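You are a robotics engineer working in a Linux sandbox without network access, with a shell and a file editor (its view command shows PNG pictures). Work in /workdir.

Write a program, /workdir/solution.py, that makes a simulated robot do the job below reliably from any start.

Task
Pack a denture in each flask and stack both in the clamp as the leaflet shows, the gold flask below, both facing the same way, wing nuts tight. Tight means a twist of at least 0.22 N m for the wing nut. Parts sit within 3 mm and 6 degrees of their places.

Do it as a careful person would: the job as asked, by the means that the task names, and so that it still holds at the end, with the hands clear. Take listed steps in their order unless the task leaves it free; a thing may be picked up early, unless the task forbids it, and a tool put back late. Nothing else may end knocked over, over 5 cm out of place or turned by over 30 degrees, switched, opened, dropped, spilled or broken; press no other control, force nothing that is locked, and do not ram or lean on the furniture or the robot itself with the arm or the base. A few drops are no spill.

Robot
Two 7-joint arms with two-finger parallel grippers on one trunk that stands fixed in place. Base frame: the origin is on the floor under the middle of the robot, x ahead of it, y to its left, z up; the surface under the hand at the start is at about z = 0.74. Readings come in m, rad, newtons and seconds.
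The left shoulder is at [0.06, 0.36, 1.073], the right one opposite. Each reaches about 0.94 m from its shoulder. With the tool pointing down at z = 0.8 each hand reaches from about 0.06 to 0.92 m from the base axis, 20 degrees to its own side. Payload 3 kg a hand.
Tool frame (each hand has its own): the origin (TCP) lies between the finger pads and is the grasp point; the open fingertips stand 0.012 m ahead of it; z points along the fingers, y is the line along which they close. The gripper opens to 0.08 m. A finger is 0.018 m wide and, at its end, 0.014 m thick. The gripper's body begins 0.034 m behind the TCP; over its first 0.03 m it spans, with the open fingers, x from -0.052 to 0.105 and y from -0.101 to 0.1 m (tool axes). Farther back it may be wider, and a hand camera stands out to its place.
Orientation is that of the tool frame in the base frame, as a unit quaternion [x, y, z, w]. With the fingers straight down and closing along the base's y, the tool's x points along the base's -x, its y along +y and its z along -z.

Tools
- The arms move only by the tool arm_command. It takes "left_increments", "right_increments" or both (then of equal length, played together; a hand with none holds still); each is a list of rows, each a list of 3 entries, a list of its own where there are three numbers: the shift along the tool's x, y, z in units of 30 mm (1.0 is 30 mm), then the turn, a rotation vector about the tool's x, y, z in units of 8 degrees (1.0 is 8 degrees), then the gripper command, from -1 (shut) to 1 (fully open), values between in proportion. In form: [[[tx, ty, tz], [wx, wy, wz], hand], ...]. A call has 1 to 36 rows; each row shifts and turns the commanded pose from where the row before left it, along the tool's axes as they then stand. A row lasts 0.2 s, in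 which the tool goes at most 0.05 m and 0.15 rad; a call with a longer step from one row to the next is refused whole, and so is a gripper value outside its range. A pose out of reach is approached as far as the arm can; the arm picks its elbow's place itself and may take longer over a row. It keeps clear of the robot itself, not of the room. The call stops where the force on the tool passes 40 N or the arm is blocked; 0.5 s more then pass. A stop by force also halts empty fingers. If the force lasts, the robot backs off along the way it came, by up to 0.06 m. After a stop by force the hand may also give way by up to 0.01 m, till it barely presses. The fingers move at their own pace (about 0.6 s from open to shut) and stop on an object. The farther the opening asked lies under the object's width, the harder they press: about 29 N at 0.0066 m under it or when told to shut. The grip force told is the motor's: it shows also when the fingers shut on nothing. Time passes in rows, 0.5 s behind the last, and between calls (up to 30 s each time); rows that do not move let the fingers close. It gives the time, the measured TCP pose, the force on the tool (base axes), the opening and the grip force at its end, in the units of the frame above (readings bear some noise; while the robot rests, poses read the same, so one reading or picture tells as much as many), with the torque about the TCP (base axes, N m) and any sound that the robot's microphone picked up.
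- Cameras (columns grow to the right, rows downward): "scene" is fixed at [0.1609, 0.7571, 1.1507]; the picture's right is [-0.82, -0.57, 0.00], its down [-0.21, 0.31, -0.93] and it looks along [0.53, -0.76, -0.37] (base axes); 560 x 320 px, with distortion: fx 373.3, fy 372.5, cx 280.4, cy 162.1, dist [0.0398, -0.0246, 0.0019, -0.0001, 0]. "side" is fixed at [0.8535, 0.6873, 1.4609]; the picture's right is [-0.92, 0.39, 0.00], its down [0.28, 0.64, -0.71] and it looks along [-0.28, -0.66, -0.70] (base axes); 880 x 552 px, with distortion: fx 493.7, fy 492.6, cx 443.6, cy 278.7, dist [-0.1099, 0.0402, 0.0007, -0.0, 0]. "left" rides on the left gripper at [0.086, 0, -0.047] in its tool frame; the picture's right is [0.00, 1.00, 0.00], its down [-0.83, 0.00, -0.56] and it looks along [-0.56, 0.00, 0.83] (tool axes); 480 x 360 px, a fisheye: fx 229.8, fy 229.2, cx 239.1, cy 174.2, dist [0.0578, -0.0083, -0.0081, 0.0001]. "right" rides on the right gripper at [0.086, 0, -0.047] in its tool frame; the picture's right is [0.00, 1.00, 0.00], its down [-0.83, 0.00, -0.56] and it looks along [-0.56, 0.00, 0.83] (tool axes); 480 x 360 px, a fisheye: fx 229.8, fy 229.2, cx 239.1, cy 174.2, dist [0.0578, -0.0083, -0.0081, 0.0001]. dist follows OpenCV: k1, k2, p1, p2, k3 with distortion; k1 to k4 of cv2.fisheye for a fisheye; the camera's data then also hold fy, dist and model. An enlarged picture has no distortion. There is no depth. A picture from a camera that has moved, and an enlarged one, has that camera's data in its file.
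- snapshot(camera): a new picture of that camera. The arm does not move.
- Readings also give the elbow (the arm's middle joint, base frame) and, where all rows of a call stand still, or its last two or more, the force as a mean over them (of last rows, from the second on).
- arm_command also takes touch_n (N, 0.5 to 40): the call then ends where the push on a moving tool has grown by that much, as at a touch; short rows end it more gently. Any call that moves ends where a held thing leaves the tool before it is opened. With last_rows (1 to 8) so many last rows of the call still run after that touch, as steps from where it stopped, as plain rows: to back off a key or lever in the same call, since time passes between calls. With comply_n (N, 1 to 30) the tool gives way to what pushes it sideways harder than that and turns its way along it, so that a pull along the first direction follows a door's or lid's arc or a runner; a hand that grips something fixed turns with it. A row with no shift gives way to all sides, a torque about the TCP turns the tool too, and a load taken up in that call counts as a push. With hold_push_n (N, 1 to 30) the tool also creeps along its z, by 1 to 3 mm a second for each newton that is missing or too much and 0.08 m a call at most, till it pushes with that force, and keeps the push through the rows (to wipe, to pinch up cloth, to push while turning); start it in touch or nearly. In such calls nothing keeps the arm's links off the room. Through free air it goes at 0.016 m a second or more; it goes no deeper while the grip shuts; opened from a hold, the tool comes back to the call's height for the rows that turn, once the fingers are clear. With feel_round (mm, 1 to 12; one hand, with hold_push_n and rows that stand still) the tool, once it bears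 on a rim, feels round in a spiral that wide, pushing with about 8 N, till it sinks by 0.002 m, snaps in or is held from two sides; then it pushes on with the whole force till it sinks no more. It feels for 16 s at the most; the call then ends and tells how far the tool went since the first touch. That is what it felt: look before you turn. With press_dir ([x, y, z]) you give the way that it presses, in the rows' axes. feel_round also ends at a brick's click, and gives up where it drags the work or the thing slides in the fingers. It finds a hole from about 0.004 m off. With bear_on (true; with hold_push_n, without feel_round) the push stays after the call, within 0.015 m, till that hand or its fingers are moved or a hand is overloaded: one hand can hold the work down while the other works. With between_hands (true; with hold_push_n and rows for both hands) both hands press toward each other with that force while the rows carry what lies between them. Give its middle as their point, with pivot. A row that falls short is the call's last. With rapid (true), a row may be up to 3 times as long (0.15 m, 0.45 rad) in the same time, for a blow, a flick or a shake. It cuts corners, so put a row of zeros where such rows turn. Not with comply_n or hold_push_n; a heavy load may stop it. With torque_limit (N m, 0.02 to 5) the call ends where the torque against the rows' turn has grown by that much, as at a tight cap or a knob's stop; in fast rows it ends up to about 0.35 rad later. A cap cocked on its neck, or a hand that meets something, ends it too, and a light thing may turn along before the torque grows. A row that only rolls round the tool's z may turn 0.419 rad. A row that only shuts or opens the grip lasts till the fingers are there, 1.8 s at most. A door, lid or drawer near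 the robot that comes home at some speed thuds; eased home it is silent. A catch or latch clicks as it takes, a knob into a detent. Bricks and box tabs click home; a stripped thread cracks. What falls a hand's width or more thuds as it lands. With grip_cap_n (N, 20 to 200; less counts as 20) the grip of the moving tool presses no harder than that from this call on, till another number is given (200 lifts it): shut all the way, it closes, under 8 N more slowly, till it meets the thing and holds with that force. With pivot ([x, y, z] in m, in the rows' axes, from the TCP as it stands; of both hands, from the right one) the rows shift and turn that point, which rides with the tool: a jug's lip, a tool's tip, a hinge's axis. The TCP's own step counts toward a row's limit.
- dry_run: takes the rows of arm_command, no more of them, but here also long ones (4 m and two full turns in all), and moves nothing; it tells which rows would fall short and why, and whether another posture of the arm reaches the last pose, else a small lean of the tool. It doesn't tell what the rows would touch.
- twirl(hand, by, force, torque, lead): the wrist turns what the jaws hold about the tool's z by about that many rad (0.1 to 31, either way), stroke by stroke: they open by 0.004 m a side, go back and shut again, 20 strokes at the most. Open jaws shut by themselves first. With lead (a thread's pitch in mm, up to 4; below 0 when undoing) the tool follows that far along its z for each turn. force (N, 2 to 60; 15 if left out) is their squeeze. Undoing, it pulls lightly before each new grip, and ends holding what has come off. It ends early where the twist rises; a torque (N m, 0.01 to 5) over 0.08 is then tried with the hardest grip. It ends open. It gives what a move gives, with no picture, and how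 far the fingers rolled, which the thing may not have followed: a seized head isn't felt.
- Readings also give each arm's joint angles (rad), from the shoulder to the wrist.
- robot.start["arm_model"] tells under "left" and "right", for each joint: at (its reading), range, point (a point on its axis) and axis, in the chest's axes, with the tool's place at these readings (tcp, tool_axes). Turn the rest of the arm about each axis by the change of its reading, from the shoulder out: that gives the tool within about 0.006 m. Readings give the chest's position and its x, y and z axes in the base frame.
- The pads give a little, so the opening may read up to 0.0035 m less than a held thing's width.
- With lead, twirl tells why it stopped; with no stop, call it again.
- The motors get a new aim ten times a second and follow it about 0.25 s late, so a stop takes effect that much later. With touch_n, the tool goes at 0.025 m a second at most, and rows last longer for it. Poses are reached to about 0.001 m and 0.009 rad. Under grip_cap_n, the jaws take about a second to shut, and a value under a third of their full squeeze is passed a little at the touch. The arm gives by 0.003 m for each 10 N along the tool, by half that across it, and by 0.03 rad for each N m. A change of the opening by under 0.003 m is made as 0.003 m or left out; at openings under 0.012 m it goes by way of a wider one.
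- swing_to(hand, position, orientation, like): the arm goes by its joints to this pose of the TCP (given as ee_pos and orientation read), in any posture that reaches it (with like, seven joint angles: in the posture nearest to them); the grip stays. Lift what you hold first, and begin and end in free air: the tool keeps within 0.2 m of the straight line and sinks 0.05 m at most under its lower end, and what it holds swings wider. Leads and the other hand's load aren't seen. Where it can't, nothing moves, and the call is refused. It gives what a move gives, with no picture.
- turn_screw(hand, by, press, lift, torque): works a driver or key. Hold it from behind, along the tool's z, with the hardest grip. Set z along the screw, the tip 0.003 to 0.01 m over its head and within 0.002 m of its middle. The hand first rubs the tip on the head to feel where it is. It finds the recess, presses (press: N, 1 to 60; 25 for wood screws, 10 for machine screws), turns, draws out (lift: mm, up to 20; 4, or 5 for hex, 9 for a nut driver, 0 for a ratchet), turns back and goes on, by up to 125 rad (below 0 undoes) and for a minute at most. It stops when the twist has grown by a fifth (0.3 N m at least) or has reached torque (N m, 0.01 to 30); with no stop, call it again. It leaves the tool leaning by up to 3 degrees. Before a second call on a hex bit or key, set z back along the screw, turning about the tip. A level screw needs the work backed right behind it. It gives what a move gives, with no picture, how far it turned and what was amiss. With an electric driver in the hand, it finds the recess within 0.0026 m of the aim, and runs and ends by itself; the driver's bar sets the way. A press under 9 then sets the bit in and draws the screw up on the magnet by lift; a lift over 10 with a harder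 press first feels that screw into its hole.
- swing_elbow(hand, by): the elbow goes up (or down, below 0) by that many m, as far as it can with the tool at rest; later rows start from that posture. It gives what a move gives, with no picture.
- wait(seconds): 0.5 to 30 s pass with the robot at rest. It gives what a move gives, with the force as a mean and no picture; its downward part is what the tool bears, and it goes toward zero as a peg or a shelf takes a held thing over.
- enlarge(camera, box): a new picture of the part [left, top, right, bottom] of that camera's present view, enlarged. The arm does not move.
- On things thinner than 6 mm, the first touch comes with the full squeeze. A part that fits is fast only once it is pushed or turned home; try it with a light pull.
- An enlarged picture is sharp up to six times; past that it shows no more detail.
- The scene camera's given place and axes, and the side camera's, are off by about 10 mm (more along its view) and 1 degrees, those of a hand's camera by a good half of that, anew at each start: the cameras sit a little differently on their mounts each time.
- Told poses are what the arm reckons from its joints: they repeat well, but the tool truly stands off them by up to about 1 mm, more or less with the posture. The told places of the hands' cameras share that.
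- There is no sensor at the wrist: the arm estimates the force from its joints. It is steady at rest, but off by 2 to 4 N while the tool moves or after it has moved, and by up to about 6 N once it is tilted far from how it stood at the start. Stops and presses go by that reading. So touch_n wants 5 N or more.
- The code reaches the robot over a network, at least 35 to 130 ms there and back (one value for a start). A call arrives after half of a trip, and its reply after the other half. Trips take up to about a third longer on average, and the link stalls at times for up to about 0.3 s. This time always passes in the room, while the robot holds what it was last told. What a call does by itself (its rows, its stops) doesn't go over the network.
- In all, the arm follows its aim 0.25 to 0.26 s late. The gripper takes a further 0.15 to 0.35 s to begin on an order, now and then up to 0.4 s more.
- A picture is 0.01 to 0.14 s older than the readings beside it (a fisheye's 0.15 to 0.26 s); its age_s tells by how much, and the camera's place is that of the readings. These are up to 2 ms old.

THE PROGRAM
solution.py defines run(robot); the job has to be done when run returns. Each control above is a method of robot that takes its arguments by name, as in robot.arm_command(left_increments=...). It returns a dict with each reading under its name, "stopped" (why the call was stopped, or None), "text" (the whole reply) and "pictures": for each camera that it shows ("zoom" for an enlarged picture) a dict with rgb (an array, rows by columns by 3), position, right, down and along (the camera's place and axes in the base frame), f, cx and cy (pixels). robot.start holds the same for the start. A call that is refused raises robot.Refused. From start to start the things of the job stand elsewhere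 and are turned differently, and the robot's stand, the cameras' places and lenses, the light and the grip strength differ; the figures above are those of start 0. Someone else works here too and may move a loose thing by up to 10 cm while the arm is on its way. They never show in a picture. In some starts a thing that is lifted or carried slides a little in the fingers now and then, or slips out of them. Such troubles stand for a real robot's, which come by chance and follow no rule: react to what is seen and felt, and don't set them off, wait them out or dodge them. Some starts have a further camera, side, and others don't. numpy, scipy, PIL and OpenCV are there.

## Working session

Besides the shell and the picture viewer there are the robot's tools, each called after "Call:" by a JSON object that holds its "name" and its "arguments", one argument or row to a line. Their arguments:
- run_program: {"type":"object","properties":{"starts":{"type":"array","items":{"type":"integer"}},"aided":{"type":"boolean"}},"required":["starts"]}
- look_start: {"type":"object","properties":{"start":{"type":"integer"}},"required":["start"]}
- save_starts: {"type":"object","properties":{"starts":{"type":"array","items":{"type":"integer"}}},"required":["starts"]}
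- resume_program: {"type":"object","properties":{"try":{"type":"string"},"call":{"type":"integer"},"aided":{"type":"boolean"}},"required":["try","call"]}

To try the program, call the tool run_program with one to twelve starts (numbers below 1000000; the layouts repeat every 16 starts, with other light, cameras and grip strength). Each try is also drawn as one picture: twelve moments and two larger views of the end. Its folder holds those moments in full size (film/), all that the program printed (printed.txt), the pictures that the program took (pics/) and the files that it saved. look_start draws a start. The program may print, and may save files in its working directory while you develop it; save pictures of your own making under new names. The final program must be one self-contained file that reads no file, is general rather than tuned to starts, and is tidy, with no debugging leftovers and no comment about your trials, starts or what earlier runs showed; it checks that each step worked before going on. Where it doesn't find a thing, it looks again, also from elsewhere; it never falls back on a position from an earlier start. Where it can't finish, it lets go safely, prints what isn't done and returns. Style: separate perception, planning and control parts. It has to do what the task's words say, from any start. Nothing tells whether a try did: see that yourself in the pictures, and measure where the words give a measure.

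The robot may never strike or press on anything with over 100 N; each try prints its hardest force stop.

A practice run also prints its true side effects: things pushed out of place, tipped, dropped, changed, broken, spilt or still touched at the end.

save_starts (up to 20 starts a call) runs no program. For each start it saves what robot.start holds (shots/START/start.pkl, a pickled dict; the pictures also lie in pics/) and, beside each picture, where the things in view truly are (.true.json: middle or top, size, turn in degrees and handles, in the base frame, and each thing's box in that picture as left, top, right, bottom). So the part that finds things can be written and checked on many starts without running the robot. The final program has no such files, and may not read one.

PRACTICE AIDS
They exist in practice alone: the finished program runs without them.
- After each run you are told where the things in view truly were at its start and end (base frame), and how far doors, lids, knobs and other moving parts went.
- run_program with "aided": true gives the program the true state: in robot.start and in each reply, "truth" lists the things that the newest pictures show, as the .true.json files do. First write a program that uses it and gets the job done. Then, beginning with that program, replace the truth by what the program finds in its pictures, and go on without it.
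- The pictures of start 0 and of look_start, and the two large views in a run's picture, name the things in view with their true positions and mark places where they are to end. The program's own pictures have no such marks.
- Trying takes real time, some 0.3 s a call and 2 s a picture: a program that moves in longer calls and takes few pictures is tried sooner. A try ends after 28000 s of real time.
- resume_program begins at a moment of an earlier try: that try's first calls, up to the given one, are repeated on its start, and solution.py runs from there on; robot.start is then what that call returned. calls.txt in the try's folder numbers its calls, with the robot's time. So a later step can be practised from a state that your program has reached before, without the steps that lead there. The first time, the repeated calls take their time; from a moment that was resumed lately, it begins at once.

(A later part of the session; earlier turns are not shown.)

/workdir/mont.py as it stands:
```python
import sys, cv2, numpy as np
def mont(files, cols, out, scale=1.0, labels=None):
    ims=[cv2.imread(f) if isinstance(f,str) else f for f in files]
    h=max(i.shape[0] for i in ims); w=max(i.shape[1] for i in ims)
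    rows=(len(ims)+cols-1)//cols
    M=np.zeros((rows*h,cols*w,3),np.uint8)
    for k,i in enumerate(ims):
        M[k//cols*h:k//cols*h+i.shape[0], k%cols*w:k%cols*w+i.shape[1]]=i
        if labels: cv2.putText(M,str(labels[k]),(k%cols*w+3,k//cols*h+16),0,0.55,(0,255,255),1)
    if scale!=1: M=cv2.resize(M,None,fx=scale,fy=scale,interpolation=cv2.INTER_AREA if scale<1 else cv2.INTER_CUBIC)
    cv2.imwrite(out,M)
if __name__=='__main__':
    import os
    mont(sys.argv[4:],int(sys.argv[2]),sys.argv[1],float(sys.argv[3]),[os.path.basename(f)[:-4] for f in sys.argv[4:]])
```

```bash
cd /workdir && sed -n 2100,2400p solution.py
```

```text
        if pinch is None:
            raise Mishap(f"no way to take the {thing.kind.name}")
        arm = self.pick(thing, pinch)
        self.put_down(self.turn_over(arm) if pinch.grip.under else arm)
        if not self.inspect(thing, 20 * MM):
            raise Mishap(f"the {thing.kind.name} isn't where it was put")

    def empty_hands(self):
        for arm in self.arms.values():
            if arm.load:
                if arm.tool[2, 3] < POST_TOP + 0.03:
                    arm.rise_to(arm.tool[2, 3] + 0.03, step=0.005)
                with suppress(Mishap):
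                    self.check_load(arm)
                self.put_down(arm)
            elif arm.opening == 0:
                arm.open_to(arm.gap + 8 * MM)


# =============================================================================
# The job
# =============================================================================

class Job(Worker):
    ATTEMPTS = 12

    def __init__(self, robot):
        super().__init__(robot)
        self.steps = leaflet_steps()
        self.setbacks = 0           # mishaps in the present step
        self.done = False

    def post(self, index):
        return Thing(POST, "silver", self.scene.clamp.pose @ shift((2 * index - 1) * POST_X * MM, 0, POST_HEIGHT * MM))

    def support_of(self, step):
        return self.scene.stack[-step.support] if step.support else self.scene.clamp

    def seat_of(self, step, posts=None):
        seat = raised(self.support_of(step).pose, step.rise * MM)
        if step.posts:
            tips = np.array([post.pose[:3, 3] for post in posts or map(self.post, step.posts)])
            x, y, _ = tips[-1] - tips[0]
            seat = shift(*tips.mean(0)[:2], seat[2, 3]) @ turn(z=np.arctan2(y, x))
        return seat

    def targets(self, thing, seat):
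        """The first flask may face either way."""
        return twins(thing.kind if self.scene.stack else CLAMP, seat)

    def find(self, step):
        """A loose part for this step, from among its own flask's parts; unless plain to see, it is looked at closely."""
        scene = self.scene
        if scene.clamp is None:
            raise Mishap("no clamp in sight")
        colour = next((later.colour for later in self.steps[len(scene.stack):] if later.kind is LID), None)
        mates = [thing for thing in scene.loose if thing.kind in (TOP, LID) and thing.colour == colour]
        nearest = sorted(scene.loose, key=lambda thing: sum(distance(thing.pose, mate.pose) for mate in mates))
        fitting = [thing for thing in nearest + scene.doubtful if thing.kind is step.kind and thing.colour == step.colour]
        due = sum(later.kind is step.kind and later.colour == step.colour for later in self.steps[len(scene.stack):])
        lost = sum(thing in scene.loose for thing in fitting) < due
        in_the_way = [thing for thing in fitting if lost and not thing.score and scene.on_clamp(thing)]
        for thing in sorted(fitting, key=lambda thing: (thing not in in_the_way, len(thing.failures) // 3)):
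            if thing in scene.loose and not thing.kind.small and thing.score > 0.75 and self.surveys == 1:
                return thing
            (scene.loose if thing in scene.loose else scene.doubtful).remove(thing)
            glance = thing.score
            found = self.inspect(thing, (30 if not glance else 8 if thing.kind.small else 16) * MM)
            if found and max(glance, thing.score) > 0.62 - 0.015 * self.setbacks and not scene.accounts_for(thing):
                scene.loose.append(thing)
                return thing
        raise Mishap(f"no {step.kind.name} in sight")

    def fetch(self, step):
        """Take a part so that it can go to its seat. Returns the arm, and the turn of the seat that suits it."""
        thing, seat = self.find(step), self.seat_of(step)
        for rider in self.scene.riders(thing):
            if self.inspect(rider) and rider in self.scene.riders(thing):
                self.set_aside(rider)
        if thing.kind is BAR:
            self.loosen(thing)
        for detours in range(4):
            obstacles = self.scene.obstacles(thing)
            places = Places(self.targets(thing, seat), obstacles)
            pinch = tilt_of(thing.pose) < 8 * DEG and plan_pinch(thing, obstacles, places.cost, thing.kind is NUT)
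            detour = pinch and pinch.cost > 12 and not detours and plan_detour(thing, obstacles)
            if pinch and not (detour and (detour.cost + 8 < pinch.cost or hemmed_in(thing, detour))):
                return self.pick(thing, pinch), inverse(seat) @ places.best(pinch.side, pinch.grip, pinch.held)[1]
            self.set_aside(thing)
        raise Mishap(f"no way to bring the {thing.kind.name} to its seat")

    def choose_release(self, arm, seat):
        """The pose in which to let the load go for its seat, given how it sits in the fingers."""
        thing = arm.load.thing
        poses = [(pose, cost + 3 * np.linalg.norm(turn_between(thing.pose, pose))) for pose, cost in self.targets(thing, seat)]
        _, target = Places(poses, self.scene.obstacles(thing), 0).best(arm.side, arm.load.grip, arm.load.pose)
        if target is None:
            raise Mishap(f"the {thing.kind.name} sits badly in the fingers")
        return target

    def aim_at_stack(self, arm, step, twist):
        """Hold a flask's part just over its seat, and return the pose in which to let it go."""
        support = self.support_of(step)

        def hover(height):
            return raised(self.seat_of(step) @ twist @ inverse(arm.load.pose), height)

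        arm.travel(at_least(hover(0), arm.clear_height(hover(0))), hover(0))
        self.check_load(arm)
        self.find_clamp(arm)
        pictures = [arm.look_at(support)]
        twist = inverse(self.seat_of(step)) @ self.choose_release(arm, self.seat_of(step))
        arm.move(at_least(hover(0), max(arm.tool[2, 3], arm.clear_height(hover(0)))))
        arm.creep(hover((step.entry + 55) * MM))
        self.track(support, pictures + [arm.look_at(support)], 5 * MM, 0.33)
        arm.creep(hover((step.entry + 10) * MM))
        self.check_load(arm)
        arm.creep(hover((step.entry + 5) * MM))
        arm.settle(hover((step.entry + 3) * MM))
        return self.seat_of(step) @ twist

    def find_clamp(self, arm):
        """Follow the clamp if it has shifted, unless the load hides it."""
        clamp = self.scene.clamp
        before = clamp.pose
        pictures = [arm.look(apply(before, CLAMP.mesh.corners * (1, 1, 0.1)), 10 * MM)]
        if len(self.unblocked(pictures, clamp)[0].visible_edges(CLAMP.mesh, before)[0]) > 80:
            self.track(clamp, pictures, 10 * MM, 0.35)
        after, clamp.pose = clamp.pose, before
        if distance(before, after) > 3 * MM or abs(yaw_of(inverse(before) @ after)) > 1.5 * DEG:
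            self.scene.move_clamp(after)

    def aim_at_posts(self, arm, step, twist):
        """Hold a part just over the tips of its posts, and return its seat as measured."""
        posts = [self.post(index) for index in step.posts]

        def hover(height, aside=0.0):
            seat = self.seat_of(step, posts) @ twist
            return raised(seat, posts[0].pose[2, 3] + height - seat[2, 3]) @ inverse(arm.load.pose) @ shift(y=aside)

        tips = np.vstack([post.pose[:3, 3] + grid_moves([7 * MM] * 3, 7 * MM) for post in posts])
        asides = (np.array([36, 52, 68]) + 0.7 * arm.load.grip.width) * MM
        first, second = (hover(0.025, max(way * asides, key=lambda aside: arm.sees(hover(0.025, aside), tips) - 4 * abs(aside)))
                         for way in (-1, 1))
        arm.travel(first, hover(-0.02))
        pictures = [[arm.look_at(post) for post in posts]]
        arm.move(second)
        pictures.append([arm.look_at(post) for post in posts])
        for post, pair in zip(posts, zip(*pictures)):
            self.track(post, pair, 6 * MM, 0.3)
        arm.move(hover(0.01), step=0.025)
        self.check_load(arm)
        arm.settle(hover(0.003))
        return self.seat_of(step, posts) @ twist

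    def book_if_seated(self, thing, step):
        """Count a part to the stack if it lies in its seat."""
        seat = nearest_twin(thing.kind if self.scene.stack else CLAMP, self.seat_of(step), thing.pose)
        if distance(thing.pose, seat) > (6 if step.posts else 4) * MM or np.linalg.norm(turn_between(thing.pose, seat)) > \
                (12 if thing.kind.small else 5) * DEG:
            return False
        thing.pose = levelled(thing.pose, seat[2, 3])
        self.scene.loose.remove(thing)
        self.scene.stack.append(thing)
        return True

    def look_back(self, arm, thing, seat):
        """See how a part lies that was let go on the stack."""
        thing.pose = seat
        pictures = [arm.look_at(thing)]
        arm.move(raised(arm.tool, 0.06))
        pictures = self.unblocked(pictures + [arm.look_at(thing)], thing)
        fits = [locate(thing.kind.mesh, pictures, [seat], [4 * MM] * 3, doubt) for doubt in (FLAT_DOUBT, FREE_DOUBT)]
        fit = plainest([polish(thing.kind.mesh, pictures, pose) for pose in [seat] + [fit.pose for fit in fits]], 0.08)
        if fit.score < 0.4:
            raise Mishap(f"the {thing.kind.name} doesn't show in its seat")
        thing.pose = fit.pose

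    def fit_part(self, step):
        arm, twist = self.fetch(step)
        thing = arm.load.thing
        aim = self.aim_at_posts if step.posts else self.aim_at_stack
        target = aim(arm, step, twist)
        self.insert(arm, target)
        self.let_go(arm)
        self.look_back(arm, thing, target if step.posts else nearest_twin(CLAMP, self.seat_of(step), target))
        if not self.book_if_seated(thing, step):
            raise Mishap(f"the {thing.kind.name} isn't seated")

    def face_nut(self, arm, nut):
        """Bring the open fingers round a nut, and see how high it stands and where its wings point."""
        tool, _ = plan_stroke(arm.side, nut.pose)
        arm.opening = 0.048
        near = distance(arm.tool, tool) < 5 * MM
        if not near:
            arm.travel(raised(tool, 0.028), tool)
        pictures = self.unblocked([arm.look_at(nut, 14 * MM)], nut)
        fit = locate(NUT.mesh, pictures, [nut.pose @ turn(z=yaw * DEG) for yaw in range(-90, 90, 10)],
                     (MM, MM, 4 * MM), [0.2 * MM, 0.2 * MM, 5 * MM, 0.3 * DEG, 0.3 * DEG, 10 * DEG], pivot=(0, 0, 0))
        if fit.score < 0.45:
            raise Mishap("the wing nut isn't on its post")
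        nut.pose = shift(*nut.pose[:2, 3], fit.pose[2, 3]) @ turn(z=yaw_of(fit.pose))
        if not near:
            arm.move(raised(plan_stroke(arm.side, nut.pose)[0], 0.028))

    def stroke(self, arm, nut, pace, torque):
        """Turn a nut as far as the wrist goes in one call. Returns whether it resisted with the torque."""
        self.face_nut(arm, nut)
        tool, angle = plan_stroke(arm.side, nut.pose)
        arm.settle(tool, 0.6 * MM)
        arm.open_to(0)
        before = arm.tool
        count = min(round(angle / pace), 36)
        arm.send([turn(z=pace) @ shift(z=THREAD_LEAD * pace)] * count, torque_limit=torque)
        resisted = "torque" in (arm.reply["stopped"] or "")
        turned = wrap(yaw_of(inverse(before) @ arm.tool) - 2) + 2
        nut.pose = nut.pose @ turn(z=-turned) @ shift(z=-THREAD_LEAD * turned)
        arm.open_to(0.048)
        return resisted

    def tighten(self):
        """Run both nuts down, then tighten them by turns so that the bar stays level."""
        arm = self.call_arm("left" if self.scene.clamp.middle[1] > 0 else "right")
        washers, nuts = self.scene.stack[-4:-2], self.scene.stack[-2:]
        for washer, nut in zip(washers, nuts):
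            for _ in range(14):
                if nut.pose[2, 3] < washer.pose[2, 3] + WASHER.height + 2 * MM or self.stroke(arm, nut, 18 * DEG, 0.5):
                    break
        for pace, torque in ((5 * DEG, 0.4), (1.8 * DEG, 0.65)):
            if not any(all([self.stroke(arm, nut, pace, torque) for nut in nuts]) for _ in range(12)):
                raise Mishap("the wing nuts don't get tight")
        if any(nut.pose[2, 3] > washer.pose[2, 3] + WASHER.height + 3 * MM for washer, nut in zip(washers, nuts)):
            raise Mishap("a wing nut sticks above its washer")

    @property
    def step(self):
        return self.steps[len(self.scene.stack)] if len(self.scene.stack) < len(self.steps) else None

    def retrieve(self, thing):
        """Look for the part last handled where it would have come to rest. Returns whether it is there."""
        on_clamp = self.scene.on_clamp(thing) and thing.kind is self.step.kind
        for floor in [self.seat_of(self.step)[2, 3]] * on_clamp + [TABLE_Z]:
            thing.pose = raised(thing.pose, floor + thing.kind.mesh.middle[2] + 15 * MM - thing.middle[2])
            if self.inspect(thing, 30 * MM):
                if on_clamp and not self.book_if_seated(thing, self.step):
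                    self.set_aside(thing)
                return True
        return False

    def recover(self):
        self.empty_hands()
        if not (self.handled in self.scene.loose and self.retrieve(self.handled)) or self.setbacks > 1:
            self.survey()

    def advance(self):
        """Do the next thing that is due."""
        for side, arm in self.arms.items():
            if arm.mount is NOMINAL_MOUNT:
                self.call_arm(side).calibrate()
        if not self.surveys:
            self.survey()
        if self.step:
            self.fit_part(self.step)
        else:
            self.tighten()
            self.done = True

    def work(self):
        """Go through the leaflet; after a mishap, empty the hands, look again and retry."""
        while not self.done and self.setbacks < self.ATTEMPTS:
            try:
                if self.setbacks and self.surveys:
                    self.recover()
                self.advance()
                self.setbacks = 0
            except (Mishap, self.robot.Refused) as mishap:
                print(f"Trouble: {mishap}.")
                self.setbacks += 1

    def withdraw(self):
        """Set down what is held and take the hands clear; what fails at first is tried again from there."""
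        for move in 3 * [self.empty_hands, *(arm.park for arm in self.arms.values())]:
            with suppress(Mishap, self.robot.Refused):
                move()

    def report(self):
        if self.done:
            return "Both flasks are packed and clamped, and the wing nuts are tight."
        missing = [f"fit the {(step.colour + ' ') * step.kind.two_coloured}{step.kind.name}"
                   for step in self.steps[len(self.scene.stack):]]
        return f"Not done: {', '.join(missing + ['tighten the wing nuts'])}."


def run(robot):
    job = Job(robot)
    try:
        job.work()
    finally:
        job.withdraw()
        print(job.report())
```

Call:
{"name": "run_program", "arguments": {
  "starts": [128,129,131,132,133,135,137,138,139,140,142,143],
  "aided": false
}}

```text
start 128: the program ran to its end; ended at 1952 s after 1221 calls; force stops 0; side effects: none; picture: runs/045_start128/film.png
truly, at the start (base frame, m): flask clamp middle [0.586, 0.057, 0.843], turned 84.0 degrees; gold flask bottom middle [0.439, 0.233, 0.756], turned 153.0 degrees; knock-out disc middle [0.812, 0.337, 0.747], turned 4.0 degrees; plaster mould middle [0.502, 0.373, 0.754], turned 21.0 degrees; upper denture middle [0.774, 0.229, 0.748], turned -136.0 degrees; gold flask top middle [0.657, 0.234, 0.758], turned -95.0 degrees; gold flask lid middle [0.688, 0.35, 0.749], turned -92.0 degrees; silver flask bottom middle [0.442, -0.052, 0.756], turned -81.0 degrees; knock-out disc middle [0.76, -0.261, 0.747], turned -63.0 degrees; plaster mould middle [0.478, -0.218, 0.754], turned -45.0 degrees; upper denture middle [0.78, -0.113, 0.748], turned -83.0 degrees; silver flask top middle [0.689, -0.121, 0.758], turned -85.0 degrees; silver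 flask lid middle [0.649, -0.299, 0.749], turned 94.0 degrees; pressure bar middle [0.688, 0.085, 0.746], turned -91.0 degrees; red spring middle [0.775, 0.136, 0.761], turned -177.0 degrees; thick washer middle [0.735, 0.051, 0.743], turned -135.0 degrees
truly, at the end (base frame, m): flask clamp middle [0.586, 0.057, 0.843], turned 84.0 degrees; gold flask bottom middle [0.586, 0.057, 0.77], turned 83.0 degrees; knock-out disc middle [0.586, 0.057, 0.769], turned -32.0 degrees; plaster mould middle [0.586, 0.057, 0.781], turned 83.0 degrees; upper denture middle [0.585, 0.057, 0.795], turned 84.0 degrees; gold flask top middle [0.585, 0.057, 0.799], turned 83.0 degrees; gold flask lid middle [0.585, 0.058, 0.82], turned 84.0 degrees; silver flask bottom middle [0.585, 0.058, 0.838], turned 83.0 degrees; knock-out disc middle [0.585, 0.058, 0.837], turned -29.0 degrees; plaster mould middle [0.586, 0.058, 0.849], turned 83.0 degrees; upper denture middle [0.585, 0.058, 0.863], turned 83.0 degrees; silver flask top middle [0.585, 0.058, 0.867], turned 83.0 degrees; silver flask lid middle [0.585, 0.057, 0.888], turned 83.0 degrees; pressure bar middle [0.586, 0.057, 0.895], turned -96.0 degrees; red spring middle [0.579, -0.005, 0.912], turned -179.0 degrees; thick washer middle [0.579, -0.004, 0.927], turned 177.0 degrees
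Trouble: the flask top isn't where it was.
Trouble: the flask top slipped out of the fingers.
Both flasks are packed and clamped, and the wing nuts are tight.

start 129: the program ran to its end; ended at 1987 s after 1304 calls; force stops 0; side effects: none; picture: runs/045_start129/film.png
truly, at the start (base frame, m): flask clamp middle [0.594, 0.011, 0.843], turned -94.0 degrees; gold flask bottom middle [0.459, 0.148, 0.756], turned -94.0 degrees; knock-out disc middle [0.783, 0.154, 0.747], turned 22.0 degrees; plaster mould middle [0.486, 0.332, 0.754], turned -72.0 degrees; upper denture middle [0.83, 0.344, 0.748], turned 9.0 degrees; gold flask top middle [0.669, 0.177, 0.758], turned -90.0 degrees; gold flask lid middle [0.656, 0.294, 0.749], turned 168.0 degrees; silver flask bottom middle [0.438, 0.024, 0.756], turned -67.0 degrees; knock-out disc middle [0.606, -0.211, 0.747], turned -130.0 degrees; plaster mould middle [0.451, -0.135, 0.754], turned -82.0 degrees; upper denture middle [0.762, -0.154, 0.748], turned 170.0 degrees; silver flask top middle [0.485, -0.298, 0.758], turned -101.0 degrees; silver flask lid middle [0.734, -0.402, 0.749], turned -91.0 degrees; pressure bar middle [0.697, 0.015, 0.746], turned -90.0 degrees; red spring middle [0.521, -0.121, 0.751], turned -159.0 degrees; thick washer middle [0.523, -0.195, 0.743], turned -50.0 degrees
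truly, at the end (base frame, m): flask clamp middle [0.594, 0.011, 0.843], turned -94.0 degrees; gold flask bottom middle [0.595, 0.011, 0.77], turned -94.0 degrees; knock-out disc middle [0.595, 0.011, 0.769], turned -129.0 degrees; plaster mould middle [0.595, 0.01, 0.781], turned -94.0 degrees; upper denture middle [0.596, 0.01, 0.795], turned -94.0 degrees; gold flask top middle [0.595, 0.01, 0.799], turned -95.0 degrees; gold flask lid middle [0.595, 0.01, 0.82], turned -95.0 degrees; silver flask bottom middle [0.596, 0.01, 0.838], turned -94.0 degrees; knock-out disc middle [0.595, 0.011, 0.837], turned -169.0 degrees; plaster mould middle [0.596, 0.011, 0.848], turned -94.0 degrees; upper denture middle [0.597, 0.01, 0.863], turned -94.0 degrees; silver flask top middle [0.595, 0.01, 0.866], turned -94.0 degrees; silver flask lid middle [0.595, 0.011, 0.888], turned -94.0 degrees; pressure bar middle [0.595, 0.011, 0.895], turned -94.0 degrees; red spring middle [0.59, -0.051, 0.912], turned -152.0 degrees; thick washer middle [0.59, -0.05, 0.927], turned -52.0 degrees
Trouble: the fingers missed the flask lid.
Trouble: the flask top isn't where it was.
Trouble: the flask lid slipped out of the fingers.
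Trouble: the washer slipped out of the fingers.
Both flasks are packed and clamped, and the wing nuts are tight.

start 131: the program ran to its end; ended at 1470 s after 980 calls; force stops 0; side effects: none; picture: runs/045_start131/film.png
truly, at the start (base frame, m): flask clamp middle [0.511, 0.094, 0.843], turned -4.0 degrees; gold flask bottom middle [0.393, 0.231, 0.756], turned -30.0 degrees; knock-out disc middle [0.794, 0.323, 0.747], turned -10.0 degrees; plaster mould middle [0.566, 0.397, 0.754], turned 64.0 degrees; upper denture middle [0.798, 0.226, 0.748], turned -89.0 degrees; gold flask top middle [0.668, 0.228, 0.758], turned -87.0 degrees; gold flask lid middle [0.544, 0.254, 0.749], turned 49.0 degrees; silver flask bottom middle [0.503, -0.066, 0.756], turned 110.0 degrees; knock-out disc middle [0.525, -0.298, 0.747], turned 123.0 degrees; plaster mould middle [0.384, -0.238, 0.754], turned 39.0 degrees; upper denture middle [0.791, -0.148, 0.748], turned -21.0 degrees; silver flask top middle [0.661, -0.102, 0.758], turned -103.0 degrees; silver flask lid middle [0.679, -0.264, 0.749], turned -100.0 degrees; pressure bar middle [0.697, 0.065, 0.746], turned -90.0 degrees; red spring middle [0.617, -0.015, 0.751], turned 33.0 degrees; thick washer middle [0.665, 0.325, 0.743], turned 107.0 degrees
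truly, at the end (base frame, m): flask clamp middle [0.512, 0.094, 0.843], turned -5.0 degrees; gold flask bottom middle [0.512, 0.094, 0.77], turned -5.0 degrees; knock-out disc middle [0.512, 0.094, 0.769], turned 165.0 degrees; plaster mould middle [0.512, 0.094, 0.781], turned -5.0 degrees; upper denture middle [0.513, 0.095, 0.795], turned -6.0 degrees; gold flask top middle [0.512, 0.094, 0.799], turned -5.0 degrees; gold flask lid middle [0.513, 0.095, 0.82], turned -5.0 degrees; silver flask bottom middle [0.513, 0.095, 0.838], turned -5.0 degrees; knock-out disc middle [0.513, 0.095, 0.837], turned 58.0 degrees; plaster mould middle [0.513, 0.095, 0.849], turned -5.0 degrees; upper denture middle [0.514, 0.096, 0.863], turned -5.0 degrees; silver flask top middle [0.512, 0.095, 0.867], turned -5.0 degrees; silver flask lid middle [0.512, 0.094, 0.888], turned -5.0 degrees; pressure bar middle [0.512, 0.094, 0.895], turned -5.0 degrees; red spring middle [0.573, 0.09, 0.912], turned 24.0 degrees; thick washer middle [0.573, 0.089, 0.927], turned 105.0 degrees
Both flasks are packed and clamped, and the wing nuts are tight.

start 132: the program ran to its end; ended at 1767 s after 1131 calls; force stops 0; side effects: none; picture: runs/045_start132/film.png
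truly, at the start (base frame, m): flask clamp middle [0.609, 0.057, 0.843], turned -90.0 degrees; gold flask bottom middle [0.429, 0.184, 0.756], turned 75.0 degrees; knock-out disc middle [0.781, 0.338, 0.747], turned 115.0 degrees; plaster mould middle [0.398, 0.322, 0.754], turned -36.0 degrees; upper denture middle [0.551, 0.323, 0.748], turned -20.0 degrees; gold flask top middle [0.742, 0.23, 0.758], turned -76.0 degrees; gold flask lid middle [0.684, 0.362, 0.749], turned -85.0 degrees; silver flask bottom middle [0.556, -0.14, 0.756], turned 168.0 degrees; knock-out disc middle [0.773, -0.19, 0.747], turned -80.0 degrees; plaster mould middle [0.521, -0.277, 0.754], turned -131.0 degrees; upper denture middle [0.625, -0.322, 0.748], turned 84.0 degrees; silver flask top middle [0.675, -0.104, 0.758], turned -91.0 degrees; silver flask lid middle [0.669, -0.219, 0.749], turned -90.0 degrees; pressure bar middle [0.704, 0.05, 0.746], turned -92.0 degrees; red spring middle [0.777, 0.417, 0.751], turned -71.0 degrees; thick washer middle [0.79, -0.175, 0.747], turned 130.0 degrees
truly, at the end (base frame, m): flask clamp middle [0.609, 0.057, 0.843], turned -90.0 degrees; gold flask bottom middle [0.61, 0.057, 0.77], turned 90.0 degrees; knock-out disc middle [0.609, 0.057, 0.769], turned 80.0 degrees; plaster mould middle [0.61, 0.057, 0.781], turned 90.0 degrees; upper denture middle [0.609, 0.057, 0.795], turned 90.0 degrees; gold flask top middle [0.61, 0.057, 0.799], turned 90.0 degrees; gold flask lid middle [0.61, 0.058, 0.82], turned 91.0 degrees; silver flask bottom middle [0.611, 0.058, 0.838], turned 91.0 degrees; knock-out disc middle [0.611, 0.057, 0.837], turned -49.0 degrees; plaster mould middle [0.611, 0.058, 0.848], turned 91.0 degrees; upper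 denture middle [0.61, 0.057, 0.863], turned 91.0 degrees; silver flask top middle [0.61, 0.057, 0.866], turned 91.0 degrees; silver flask lid middle [0.61, 0.057, 0.888], turned 91.0 degrees; pressure bar middle [0.61, 0.057, 0.895], turned -90.0 degrees; red spring middle [0.61, -0.006, 0.912], turned -170.0 degrees; thick washer middle [0.61, 0.119, 0.927], turned 64.0 degrees
Trouble: no washer in sight.
Both flasks are packed and clamped, and the wing nuts are tight.

start 133: the program ran to its end; ended at 2405 s after 1543 calls; force stops 1, the hardest at 40 N; side effects: none; picture: runs/045_start133/film.png
truly, at the start (base frame, m): flask clamp middle [0.595, -0.035, 0.843], turned -90.0 degrees; gold flask bottom middle [0.554, 0.119, 0.756], turned 167.0 degrees; knock-out disc middle [0.815, 0.329, 0.747], turned -127.0 degrees; plaster mould middle [0.415, 0.229, 0.754], turned 10.0 degrees; upper denture middle [0.763, 0.218, 0.748], turned 170.0 degrees; gold flask top middle [0.669, 0.127, 0.758], turned -90.0 degrees; gold flask lid middle [0.596, 0.267, 0.749], turned 4.0 degrees; silver flask bottom middle [0.464, -0.172, 0.756], turned -80.0 degrees; knock-out disc middle [0.809, -0.301, 0.747], turned -112.0 degrees; plaster mould middle [0.49, -0.307, 0.754], turned -140.0 degrees; upper denture middle [0.7, -0.242, 0.748], turned -158.0 degrees; silver flask top middle [0.435, -0.046, 0.758], turned -6.0 degrees; silver flask lid middle [0.612, -0.351, 0.749], turned -7.0 degrees; pressure bar middle [0.692, -0.058, 0.746], turned 86.0 degrees; red spring middle [0.751, 0.131, 0.751], turned -120.0 degrees; thick washer middle [0.831, -0.3, 0.747], turned -122.0 degrees
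truly, at the end (base frame, m): flask clamp middle [0.595, -0.035, 0.843], turned -90.0 degrees; gold flask bottom middle [0.595, -0.035, 0.77], turned 90.0 degrees; knock-out disc middle [0.596, -0.035, 0.769], turned -162.0 degrees; plaster mould middle [0.595, -0.034, 0.781], turned 90.0 degrees; upper denture middle [0.595, -0.034, 0.795], turned 90.0 degrees; gold flask top middle [0.596, -0.034, 0.799], turned 90.0 degrees; gold flask lid middle [0.595, -0.034, 0.82], turned 90.0 degrees; silver flask bottom middle [0.595, -0.034, 0.838], turned 90.0 degrees; knock-out disc middle [0.595, -0.034, 0.837], turned -139.0 degrees; plaster mould middle [0.596, -0.034, 0.849], turned 90.0 degrees; upper denture middle [0.595, -0.034, 0.863], turned 90.0 degrees; silver flask top middle [0.595, -0.034, 0.866], turned 90.0 degrees; silver flask lid middle [0.596, -0.034, 0.888], turned 90.0 degrees; pressure bar middle [0.596, -0.034, 0.895], turned 90.0 degrees; red spring middle [0.595, -0.096, 0.912], turned -118.0 degrees; thick washer middle [0.595, -0.096, 0.927], turned 105.0 degrees
Trouble: the knock-out disc isn't where it was.
Trouble: the flask lid slipped out of the fingers.
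Trouble: the flask lid slipped out of the fingers.
Trouble: the flask lid slipped out of the fingers.
Trouble: the flask lid slipped out of the fingers.
Trouble: no washer in sight.
Trouble: the wing nut slipped out of the fingers.
Both flasks are packed and clamped, and the wing nuts are tight.

start 135: the program ran to its end; ended at 1713 s after 1075 calls; force stops 0; side effects: none; picture: runs/045_start135/film.png
truly, at the start (base frame, m): flask clamp middle [0.599, 0.012, 0.843], turned -93.0 degrees; gold flask bottom middle [0.55, 0.198, 0.756], turned -121.0 degrees; knock-out disc middle [0.577, 0.315, 0.747], turned 60.0 degrees; plaster mould middle [0.468, 0.35, 0.754], turned -126.0 degrees; upper denture middle [0.838, 0.369, 0.748], turned -99.0 degrees; gold flask top middle [0.668, 0.168, 0.758], turned -89.0 degrees; gold flask lid middle [0.677, 0.278, 0.749], turned -92.0 degrees; silver flask bottom middle [0.42, -0.068, 0.756], turned 173.0 degrees; knock-out disc middle [0.594, -0.265, 0.747], turned -13.0 degrees; plaster mould middle [0.488, -0.253, 0.754], turned -115.0 degrees; upper denture middle [0.724, -0.159, 0.748], turned 96.0 degrees; silver flask top middle [0.841, -0.334, 0.758], turned 119.0 degrees; silver flask lid middle [0.679, -0.402, 0.749], turned -50.0 degrees; pressure bar middle [0.7, -0.021, 0.746], turned -94.0 degrees; red spring middle [0.792, 0.163, 0.751], turned 126.0 degrees; thick washer middle [0.803, 0.101, 0.751], turned -136.0 degrees
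truly, at the end (base frame, m): flask clamp middle [0.6, 0.012, 0.843], turned -93.0 degrees; gold flask bottom middle [0.599, 0.012, 0.77], turned 85.0 degrees; knock-out disc middle [0.6, 0.013, 0.769], turned -135.0 degrees; plaster mould middle [0.599, 0.012, 0.781], turned 85.0 degrees; upper denture middle [0.598, 0.012, 0.795], turned 85.0 degrees; gold flask top middle [0.599, 0.012, 0.799], turned 85.0 degrees; gold flask lid middle [0.599, 0.012, 0.82], turned 85.0 degrees; silver flask bottom middle [0.599, 0.012, 0.838], turned 86.0 degrees; knock-out disc middle [0.6, 0.011, 0.837], turned 12.0 degrees; plaster mould middle [0.6, 0.012, 0.849], turned 86.0 degrees; upper denture middle [0.599, 0.012, 0.863], turned 86.0 degrees; silver flask top middle [0.599, 0.012, 0.867], turned 86.0 degrees; silver flask lid middle [0.6, 0.012, 0.888], turned 87.0 degrees; pressure bar middle [0.6, 0.012, 0.895], turned 87.0 degrees; red spring middle [0.595, -0.049, 0.912], turned 128.0 degrees; thick washer middle [0.603, 0.074, 0.927], turned 72.0 degrees
Trouble: the flask bottom won't go home.
Trouble: the washer slipped out of the fingers.
Both flasks are packed and clamped, and the wing nuts are tight.

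start 137: the program ran to its end; ended at 1944 s after 1243 calls; force stops 0; side effects: none; picture: runs/045_start137/film.png
truly, at the start (base frame, m): flask clamp middle [0.595, 0.078, 0.843], turned -91.0 degrees; gold flask bottom middle [0.483, 0.24, 0.756], turned -116.0 degrees; knock-out disc middle [0.787, 0.412, 0.747], turned -174.0 degrees; plaster mould middle [0.431, 0.37, 0.754], turned -158.0 degrees; upper denture middle [0.724, 0.206, 0.748], turned -2.0 degrees; gold flask top middle [0.609, 0.233, 0.758], turned -102.0 degrees; gold flask lid middle [0.656, 0.36, 0.749], turned -91.0 degrees; silver flask bottom middle [0.562, -0.088, 0.756], turned -83.0 degrees; knock-out disc middle [0.746, -0.233, 0.747], turned 91.0 degrees; plaster mould middle [0.505, -0.207, 0.754], turned 87.0 degrees; upper denture middle [0.43, 0.028, 0.748], turned 106.0 degrees; silver flask top middle [0.676, -0.083, 0.758], turned -97.0 degrees; silver flask lid middle [0.615, -0.212, 0.749], turned 104.0 degrees; pressure bar middle [0.692, 0.075, 0.746], turned -87.0 degrees; red spring middle [0.771, 0.353, 0.751], turned 69.0 degrees; thick washer middle [0.78, 0.134, 0.753], turned -44.0 degrees
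truly, at the end (base frame, m): flask clamp middle [0.595, 0.078, 0.843], turned -90.0 degrees; gold flask bottom middle [0.595, 0.078, 0.77], turned 89.0 degrees; knock-out disc middle [0.595, 0.079, 0.769], turned 139.0 degrees; plaster mould middle [0.595, 0.078, 0.781], turned 89.0 degrees; upper denture middle [0.594, 0.078, 0.795], turned 89.0 degrees; gold flask top middle [0.595, 0.078, 0.799], turned 89.0 degrees; gold flask lid middle [0.595, 0.077, 0.82], turned 88.0 degrees; silver flask bottom middle [0.595, 0.077, 0.838], turned 89.0 degrees; knock-out disc middle [0.594, 0.077, 0.837], turned 126.0 degrees; plaster mould middle [0.595, 0.077, 0.849], turned 88.0 degrees; upper denture middle [0.594, 0.077, 0.863], turned 88.0 degrees; silver flask top middle [0.595, 0.077, 0.867], turned 88.0 degrees; silver flask lid middle [0.595, 0.077, 0.888], turned 88.0 degrees; pressure bar middle [0.595, 0.077, 0.895], turned 90.0 degrees; red spring middle [0.595, 0.017, 0.912], turned 62.0 degrees; thick washer middle [0.595, 0.14, 0.927], turned 122.0 degrees
Trouble: the denture isn't where it was.
Trouble: no washer in sight.
Both flasks are packed and clamped, and the wing nuts are tight.

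start 138: the program ran to its end; ended at 1824 s after 1182 calls; force stops 0; side effects: none; picture: runs/045_start138/film.png
truly, at the start (base frame, m): flask clamp middle [0.55, 0.056, 0.843], turned -32.0 degrees; gold flask bottom middle [0.511, 0.249, 0.756], turned -90.0 degrees; knock-out disc middle [0.823, 0.346, 0.747], turned -102.0 degrees; plaster mould middle [0.528, 0.414, 0.754], turned 22.0 degrees; upper denture middle [0.822, 0.226, 0.748], turned -87.0 degrees; gold flask top middle [0.695, 0.229, 0.758], turned -75.0 degrees; gold flask lid middle [0.659, 0.359, 0.749], turned 92.0 degrees; silver flask bottom middle [0.597, -0.095, 0.756], turned -92.0 degrees; knock-out disc middle [0.511, -0.322, 0.747], turned -156.0 degrees; plaster mould middle [0.405, -0.167, 0.754], turned -121.0 degrees; upper denture middle [0.823, -0.11, 0.748], turned -72.0 degrees; silver flask top middle [0.704, -0.109, 0.758], turned -91.0 degrees; silver flask lid middle [0.762, -0.256, 0.749], turned -21.0 degrees; pressure bar middle [0.753, 0.056, 0.746], turned -93.0 degrees; red spring middle [0.74, 0.359, 0.751], turned 159.0 degrees; thick washer middle [0.864, -0.27, 0.743], turned -160.0 degrees
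truly, at the end (base frame, m): flask clamp middle [0.55, 0.056, 0.843], turned -33.0 degrees; gold flask bottom middle [0.55, 0.056, 0.77], turned -33.0 degrees; knock-out disc middle [0.55, 0.056, 0.769], turned -148.0 degrees; plaster mould middle [0.55, 0.056, 0.781], turned -33.0 degrees; upper denture middle [0.551, 0.057, 0.795], turned -33.0 degrees; gold flask top middle [0.55, 0.057, 0.799], turned -33.0 degrees; gold flask lid middle [0.55, 0.057, 0.82], turned -33.0 degrees; silver flask bottom middle [0.55, 0.057, 0.838], turned -33.0 degrees; knock-out disc middle [0.55, 0.056, 0.837], turned 75.0 degrees; plaster mould middle [0.551, 0.057, 0.849], turned -33.0 degrees; upper denture middle [0.551, 0.058, 0.863], turned -34.0 degrees; silver flask top middle [0.55, 0.057, 0.867], turned -32.0 degrees; silver flask lid middle [0.55, 0.057, 0.888], turned -33.0 degrees; pressure bar middle [0.55, 0.056, 0.895], turned 147.0 degrees; red spring middle [0.602, 0.023, 0.912], turned 156.0 degrees; thick washer middle [0.497, 0.09, 0.927], turned -118.0 degrees
Trouble: the flask bottom isn't where it was.
Trouble: the knock-out disc slipped out of the fingers.
Both flasks are packed and clamped, and the wing nuts are tight.

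start 139: the program ran to its end; ended at 1796 s after 1107 calls; force stops 0; side effects: none; picture: runs/045_start139/film.png
truly, at the start (base frame, m): flask clamp middle [0.52, 0.048, 0.843], turned -3.0 degrees; gold flask bottom middle [0.483, 0.212, 0.756], turned -101.0 degrees; knock-out disc middle [0.707, 0.188, 0.747], turned 22.0 degrees; plaster mould middle [0.559, 0.341, 0.754], turned 161.0 degrees; upper denture middle [0.825, 0.339, 0.748], turned -160.0 degrees; gold flask top middle [0.599, 0.216, 0.758], turned -84.0 degrees; gold flask lid middle [0.687, 0.341, 0.749], turned -92.0 degrees; silver flask bottom middle [0.454, -0.081, 0.756], turned 10.0 degrees; knock-out disc middle [0.571, -0.082, 0.747], turned 169.0 degrees; plaster mould middle [0.51, -0.242, 0.754], turned -118.0 degrees; upper denture middle [0.792, -0.211, 0.748], turned 76.0 degrees; silver flask top middle [0.664, -0.092, 0.758], turned -96.0 degrees; silver flask lid middle [0.642, -0.231, 0.749], turned 115.0 degrees; pressure bar middle [0.655, 0.055, 0.746], turned -95.0 degrees; red spring middle [0.559, 0.141, 0.751], turned -176.0 degrees; thick washer middle [0.753, -0.036, 0.743], turned -152.0 degrees
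truly, at the end (base frame, m): flask clamp middle [0.52, 0.047, 0.843], turned -3.0 degrees; gold flask bottom middle [0.52, 0.047, 0.77], turned -3.0 degrees; knock-out disc middle [0.52, 0.047, 0.769], turned -104.0 degrees; plaster mould middle [0.519, 0.048, 0.781], turned -3.0 degrees; upper denture middle [0.52, 0.049, 0.795], turned -4.0 degrees; gold flask top middle [0.519, 0.047, 0.799], turned -4.0 degrees; gold flask lid middle [0.519, 0.047, 0.82], turned -4.0 degrees; silver flask bottom middle [0.519, 0.047, 0.838], turned -4.0 degrees; knock-out disc middle [0.518, 0.047, 0.837], turned 45.0 degrees; plaster mould middle [0.519, 0.047, 0.848], turned -4.0 degrees; upper denture middle [0.519, 0.048, 0.863], turned -4.0 degrees; silver flask top middle [0.519, 0.047, 0.866], turned -4.0 degrees; silver flask lid middle [0.52, 0.047, 0.888], turned -4.0 degrees; pressure bar middle [0.52, 0.048, 0.895], turned 177.0 degrees; red spring middle [0.458, 0.051, 0.912], turned 165.0 degrees; thick washer middle [0.582, 0.044, 0.927], turned -158.0 degrees
Trouble: the flask top isn't where it was.
Both flasks are packed and clamped, and the wing nuts are tight.

start 140: the program ran to its end; ended at 2483 s after 1715 calls; force stops 1, the hardest at 40 N; side effects: none; picture: runs/045_start140/film.png
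truly, at the start (base frame, m): flask clamp middle [0.607, 0.075, 0.843], turned -90.0 degrees; gold flask bottom middle [0.467, 0.249, 0.756], turned -107.0 degrees; knock-out disc middle [0.825, 0.343, 0.747], turned 96.0 degrees; plaster mould middle [0.459, 0.372, 0.754], turned 80.0 degrees; upper denture middle [0.744, 0.233, 0.748], turned -71.0 degrees; gold flask top middle [0.651, 0.223, 0.758], turned -90.0 degrees; gold flask lid middle [0.668, 0.358, 0.749], turned -91.0 degrees; silver flask bottom middle [0.402, -0.05, 0.756], turned -18.0 degrees; knock-out disc middle [0.733, -0.255, 0.747], turned -20.0 degrees; plaster mould middle [0.471, -0.219, 0.754], turned -177.0 degrees; upper denture middle [0.775, -0.148, 0.748], turned -106.0 degrees; silver flask top middle [0.572, -0.08, 0.758], turned -107.0 degrees; silver flask lid middle [0.626, -0.299, 0.749], turned -168.0 degrees; pressure bar middle [0.707, 0.07, 0.746], turned -87.0 degrees; red spring middle [0.815, 0.397, 0.751], turned 20.0 degrees; thick washer middle [0.483, 0.064, 0.743], turned -2.0 degrees
truly, at the end (base frame, m): flask clamp middle [0.607, 0.075, 0.843], turned -90.0 degrees; gold flask bottom middle [0.607, 0.075, 0.77], turned 89.0 degrees; knock-out disc middle [0.607, 0.075, 0.769], turned 66.0 degrees; plaster mould middle [0.607, 0.076, 0.781], turned 89.0 degrees; upper denture middle [0.606, 0.075, 0.795], turned 88.0 degrees; gold flask top middle [0.607, 0.075, 0.799], turned 89.0 degrees; gold flask lid middle [0.607, 0.075, 0.82], turned 89.0 degrees; silver flask bottom middle [0.607, 0.075, 0.838], turned 89.0 degrees; knock-out disc middle [0.607, 0.075, 0.837], turned 135.0 degrees; plaster mould middle [0.607, 0.076, 0.849], turned 90.0 degrees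; upper denture middle [0.606, 0.076, 0.863], turned 89.0 degrees; silver flask top middle [0.606, 0.075, 0.867], turned 89.0 degrees; silver flask lid middle [0.606, 0.075, 0.888], turned 89.0 degrees; pressure bar middle [0.606, 0.075, 0.896], turned 90.0 degrees; red spring middle [0.607, 0.013, 0.913], turned 23.0 degrees; thick washer middle [0.483, 0.064, 0.743], turned -2.0 degrees
Trouble: the flask lid slipped out of the fingers.
Trouble: the knock-out disc slipped out of the fingers.
Trouble: no way to take the spring.
Trouble: something is in the way of the right hand.
Trouble: no way to take the spring.
Trouble: no way to take the spring.
Trouble: something is in the way of the spring.
Trouble: no way to take the spring.
Trouble: no way to take the spring.
Trouble: no way to take the spring.
Trouble: something is in the way of the right hand.
Trouble: no way to take the spring.
Trouble: no way to take the spring.
Trouble: no way to take the spring.
Not done: fit the spring, fit the washer, fit the washer, fit the wing nut, fit the wing nut, tighten the wing nuts.

start 142: the program ran to its end; ended at 1543 s after 1040 calls; force stops 0; side effects: none; picture: runs/045_start142/film.png
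truly, at the start (base frame, m): flask clamp middle [0.569, 0.105, 0.843], turned 3.0 degrees; gold flask bottom middle [0.523, 0.227, 0.756], turned -85.0 degrees; knock-out disc middle [0.873, 0.378, 0.747], turned 29.0 degrees; plaster mould middle [0.335, 0.219, 0.754], turned -59.0 degrees; upper denture middle [0.782, 0.262, 0.748], turned 84.0 degrees; gold flask top middle [0.669, 0.227, 0.758], turned -90.0 degrees; gold flask lid middle [0.588, 0.362, 0.749], turned 99.0 degrees; silver flask bottom middle [0.515, -0.097, 0.756], turned 66.0 degrees; knock-out disc middle [0.862, -0.194, 0.747], turned -107.0 degrees; plaster mould middle [0.508, -0.254, 0.754], turned -136.0 degrees; upper denture middle [0.794, -0.073, 0.748], turned -88.0 degrees; silver flask top middle [0.67, -0.137, 0.758], turned -103.0 degrees; silver flask lid middle [0.684, -0.286, 0.749], turned -56.0 degrees; pressure bar middle [0.702, 0.024, 0.746], turned -88.0 degrees; red spring middle [0.76, 0.196, 0.751], turned -78.0 degrees; thick washer middle [0.779, 0.087, 0.753], turned -39.0 degrees
truly, at the end (base frame, m): flask clamp middle [0.57, 0.105, 0.843], turned 3.0 degrees; gold flask bottom middle [0.57, 0.105, 0.77], turned 3.0 degrees; knock-out disc middle [0.571, 0.105, 0.769], turned 176.0 degrees; plaster mould middle [0.57, 0.105, 0.781], turned 3.0 degrees; upper denture middle [0.571, 0.106, 0.795], turned 3.0 degrees; gold flask top middle [0.57, 0.106, 0.799], turned 3.0 degrees; gold flask lid middle [0.571, 0.106, 0.82], turned 3.0 degrees; silver flask bottom middle [0.571, 0.106, 0.838], turned 2.0 degrees; knock-out disc middle [0.572, 0.106, 0.837], turned 150.0 degrees; plaster mould middle [0.572, 0.106, 0.849], turned 2.0 degrees; upper denture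 middle [0.572, 0.107, 0.863], turned 2.0 degrees; silver flask top middle [0.571, 0.106, 0.866], turned 2.0 degrees; silver flask lid middle [0.57, 0.106, 0.888], turned 2.0 degrees; pressure bar middle [0.57, 0.105, 0.895], turned -178.0 degrees; red spring middle [0.632, 0.108, 0.912], turned 163.0 degrees; thick washer middle [0.508, 0.103, 0.927], turned 164.0 degrees
Trouble: the flask bottom slipped out of the fingers.
Trouble: the plaster mould slipped out of the fingers.
Trouble: the denture slipped out of the fingers.
Both flasks are packed and clamped, and the wing nuts are tight.

start 143: the program ran to its end; ended at 2404 s after 1523 calls; force stops 0; side effects: none; picture: runs/045_start143/film.png
truly, at the start (base frame, m): flask clamp middle [0.649, 0.022, 0.843], turned -97.0 degrees; gold flask bottom middle [0.511, 0.035, 0.756], turned -59.0 degrees; knock-out disc middle [0.842, 0.222, 0.747], turned 93.0 degrees; plaster mould middle [0.459, 0.224, 0.754], turned -156.0 degrees; upper denture middle [0.59, 0.236, 0.748], turned 13.0 degrees; gold flask top middle [0.723, 0.175, 0.758], turned -93.0 degrees; gold flask lid middle [0.76, 0.311, 0.749], turned -96.0 degrees; silver flask bottom middle [0.554, -0.144, 0.756], turned -89.0 degrees; knock-out disc middle [0.805, -0.301, 0.747], turned 56.0 degrees; plaster mould middle [0.566, -0.302, 0.754], turned 107.0 degrees; upper denture middle [0.815, -0.198, 0.748], turned 87.0 degrees; silver flask top middle [0.681, -0.168, 0.758], turned -109.0 degrees; silver flask lid middle [0.692, -0.347, 0.749], turned 116.0 degrees; pressure bar middle [0.756, 0.013, 0.746], turned -91.0 degrees; red spring middle [0.783, -0.137, 0.751], turned -135.0 degrees; thick washer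 middle [0.885, 0.276, 0.743], turned -172.0 degrees
truly, at the end (base frame, m): flask clamp middle [0.657, 0.023, 0.843], turned -96.0 degrees; gold flask bottom middle [0.657, 0.023, 0.77], turned -95.0 degrees; knock-out disc middle [0.657, 0.023, 0.769], turned 84.0 degrees; plaster mould middle [0.657, 0.023, 0.781], turned -95.0 degrees; upper denture middle [0.659, 0.023, 0.795], turned -94.0 degrees; gold flask top middle [0.657, 0.023, 0.799], turned -95.0 degrees; gold flask lid middle [0.658, 0.023, 0.82], turned -95.0 degrees; silver flask bottom middle [0.657, 0.023, 0.838], turned -95.0 degrees; knock-out disc middle [0.658, 0.022, 0.837], turned 21.0 degrees; plaster mould middle [0.658, 0.023, 0.848], turned -95.0 degrees; upper denture middle [0.659, 0.023, 0.863], turned -95.0 degrees; silver flask top middle [0.657, 0.023, 0.866], turned -95.0 degrees; silver flask lid middle [0.657, 0.023, 0.888], turned -96.0 degrees; pressure bar middle [0.657, 0.023, 0.895], turned -96.0 degrees; red spring middle [0.664, 0.084, 0.912], turned -153.0 degrees; thick washer middle [0.664, 0.084, 0.927], turned -37.0 degrees
Trouble: the knock-out disc isn't seated.
Trouble: the knock-out disc slipped out of the fingers.
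Trouble: the flask top slipped out of the fingers.
Trouble: the plaster mould isn't where it was.
Trouble: the flask top isn't where it was.
Trouble: no spring in sight.
Trouble: the washer slipped out of the fingers.
Trouble: the wing nut slipped out of the fingers.
Both flasks are packed and clamped, and the wing nuts are tight.
```

```bash
cd /workdir && cp solution.py tmp/lib_045.py && ls runs/045_start140 runs/045_start140/film | head -40 && ls runs/045_start140/pics | wc -l && cat pv.py ctx.py && tail -5 runs/045_start140/calls.txt | cut -c1-300
```

```text
runs/045_start140:
calls.txt
film
film.png
pics
printed.txt
solution.py

runs/045_start140/film:
00_0s.png
01_49s.png
02_129s.png
03_201s.png
04_330s.png
05_524s.png
06_854s.png
07_1089s.png
08_1345s.png
09_1656s.png
10_2061s.png
11_2483s.png
1410
"""pv.py RUN start:call ... : raw pictures"""
import sys,functools,numpy as np
from rp import replies,dec
from mont import mont
a=dict(x.split('=') for x in sys.argv[2:] if '=' in x)
R=functools.lru_cache(1)(lambda st:{n:r for n,_,_,r in replies(f'/workdir/runs/{sys.argv[1]}_start{st}')})
ims=[];lab=[]
for x in sys.argv[2:]:
    if ':' in x:
        st,n=x.split(':'); n=int(n)
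        while not R(st)[n]['pictures']: n-=1
        ims.append((255*(dec(R(st)[n])['pictures']['zoom']['rgb'][:,:,::-1]/255.)**.75).astype(np.uint8)); lab.append(f'{st}:{n}')
mont(ims,int(a.get('cols',4)),'/workdir/tmp/m.png',float(a.get('s',.62)),lab)
"""ctx.py RUN start:from-to ...: log lines between calls"""
import sys,re
for a in sys.argv[2:]:
    st,r=a.split(':'); lo,hi=map(int,r.split('-')); n=0; print('==',a)
    for l in open(f'/workdir/runs/{sys.argv[1]}_start{st}/log.txt'):
        m=re.match(r'  #(\d+)|STEP .* call (\d+)',l); n=int(m[1] or m[2]) if m else n
        if lo<=n<=hi and not l.startswith(('Trouble','Not done')) and '/track' not in l and 'check_lo/' not in l and 'look_bac/' not in l and 'fit_part/look' not in l:
            print(re.sub(r' d\[.*|-?0\.0 -?0\.0 (?=\S+\])','',l.strip())[:150 if 'survey' not in l else 0] or '#%d survey '%n+' '.join(x for x in l.split()[2:] if not x.endswith('0.00'))[-230:])
1711 2471.9 s arm_command
1712 2472.0 s enlarge
1713 2473.8 s arm_command
1714 2473.8 s enlarge
1715 2482.9 s swing_to
```

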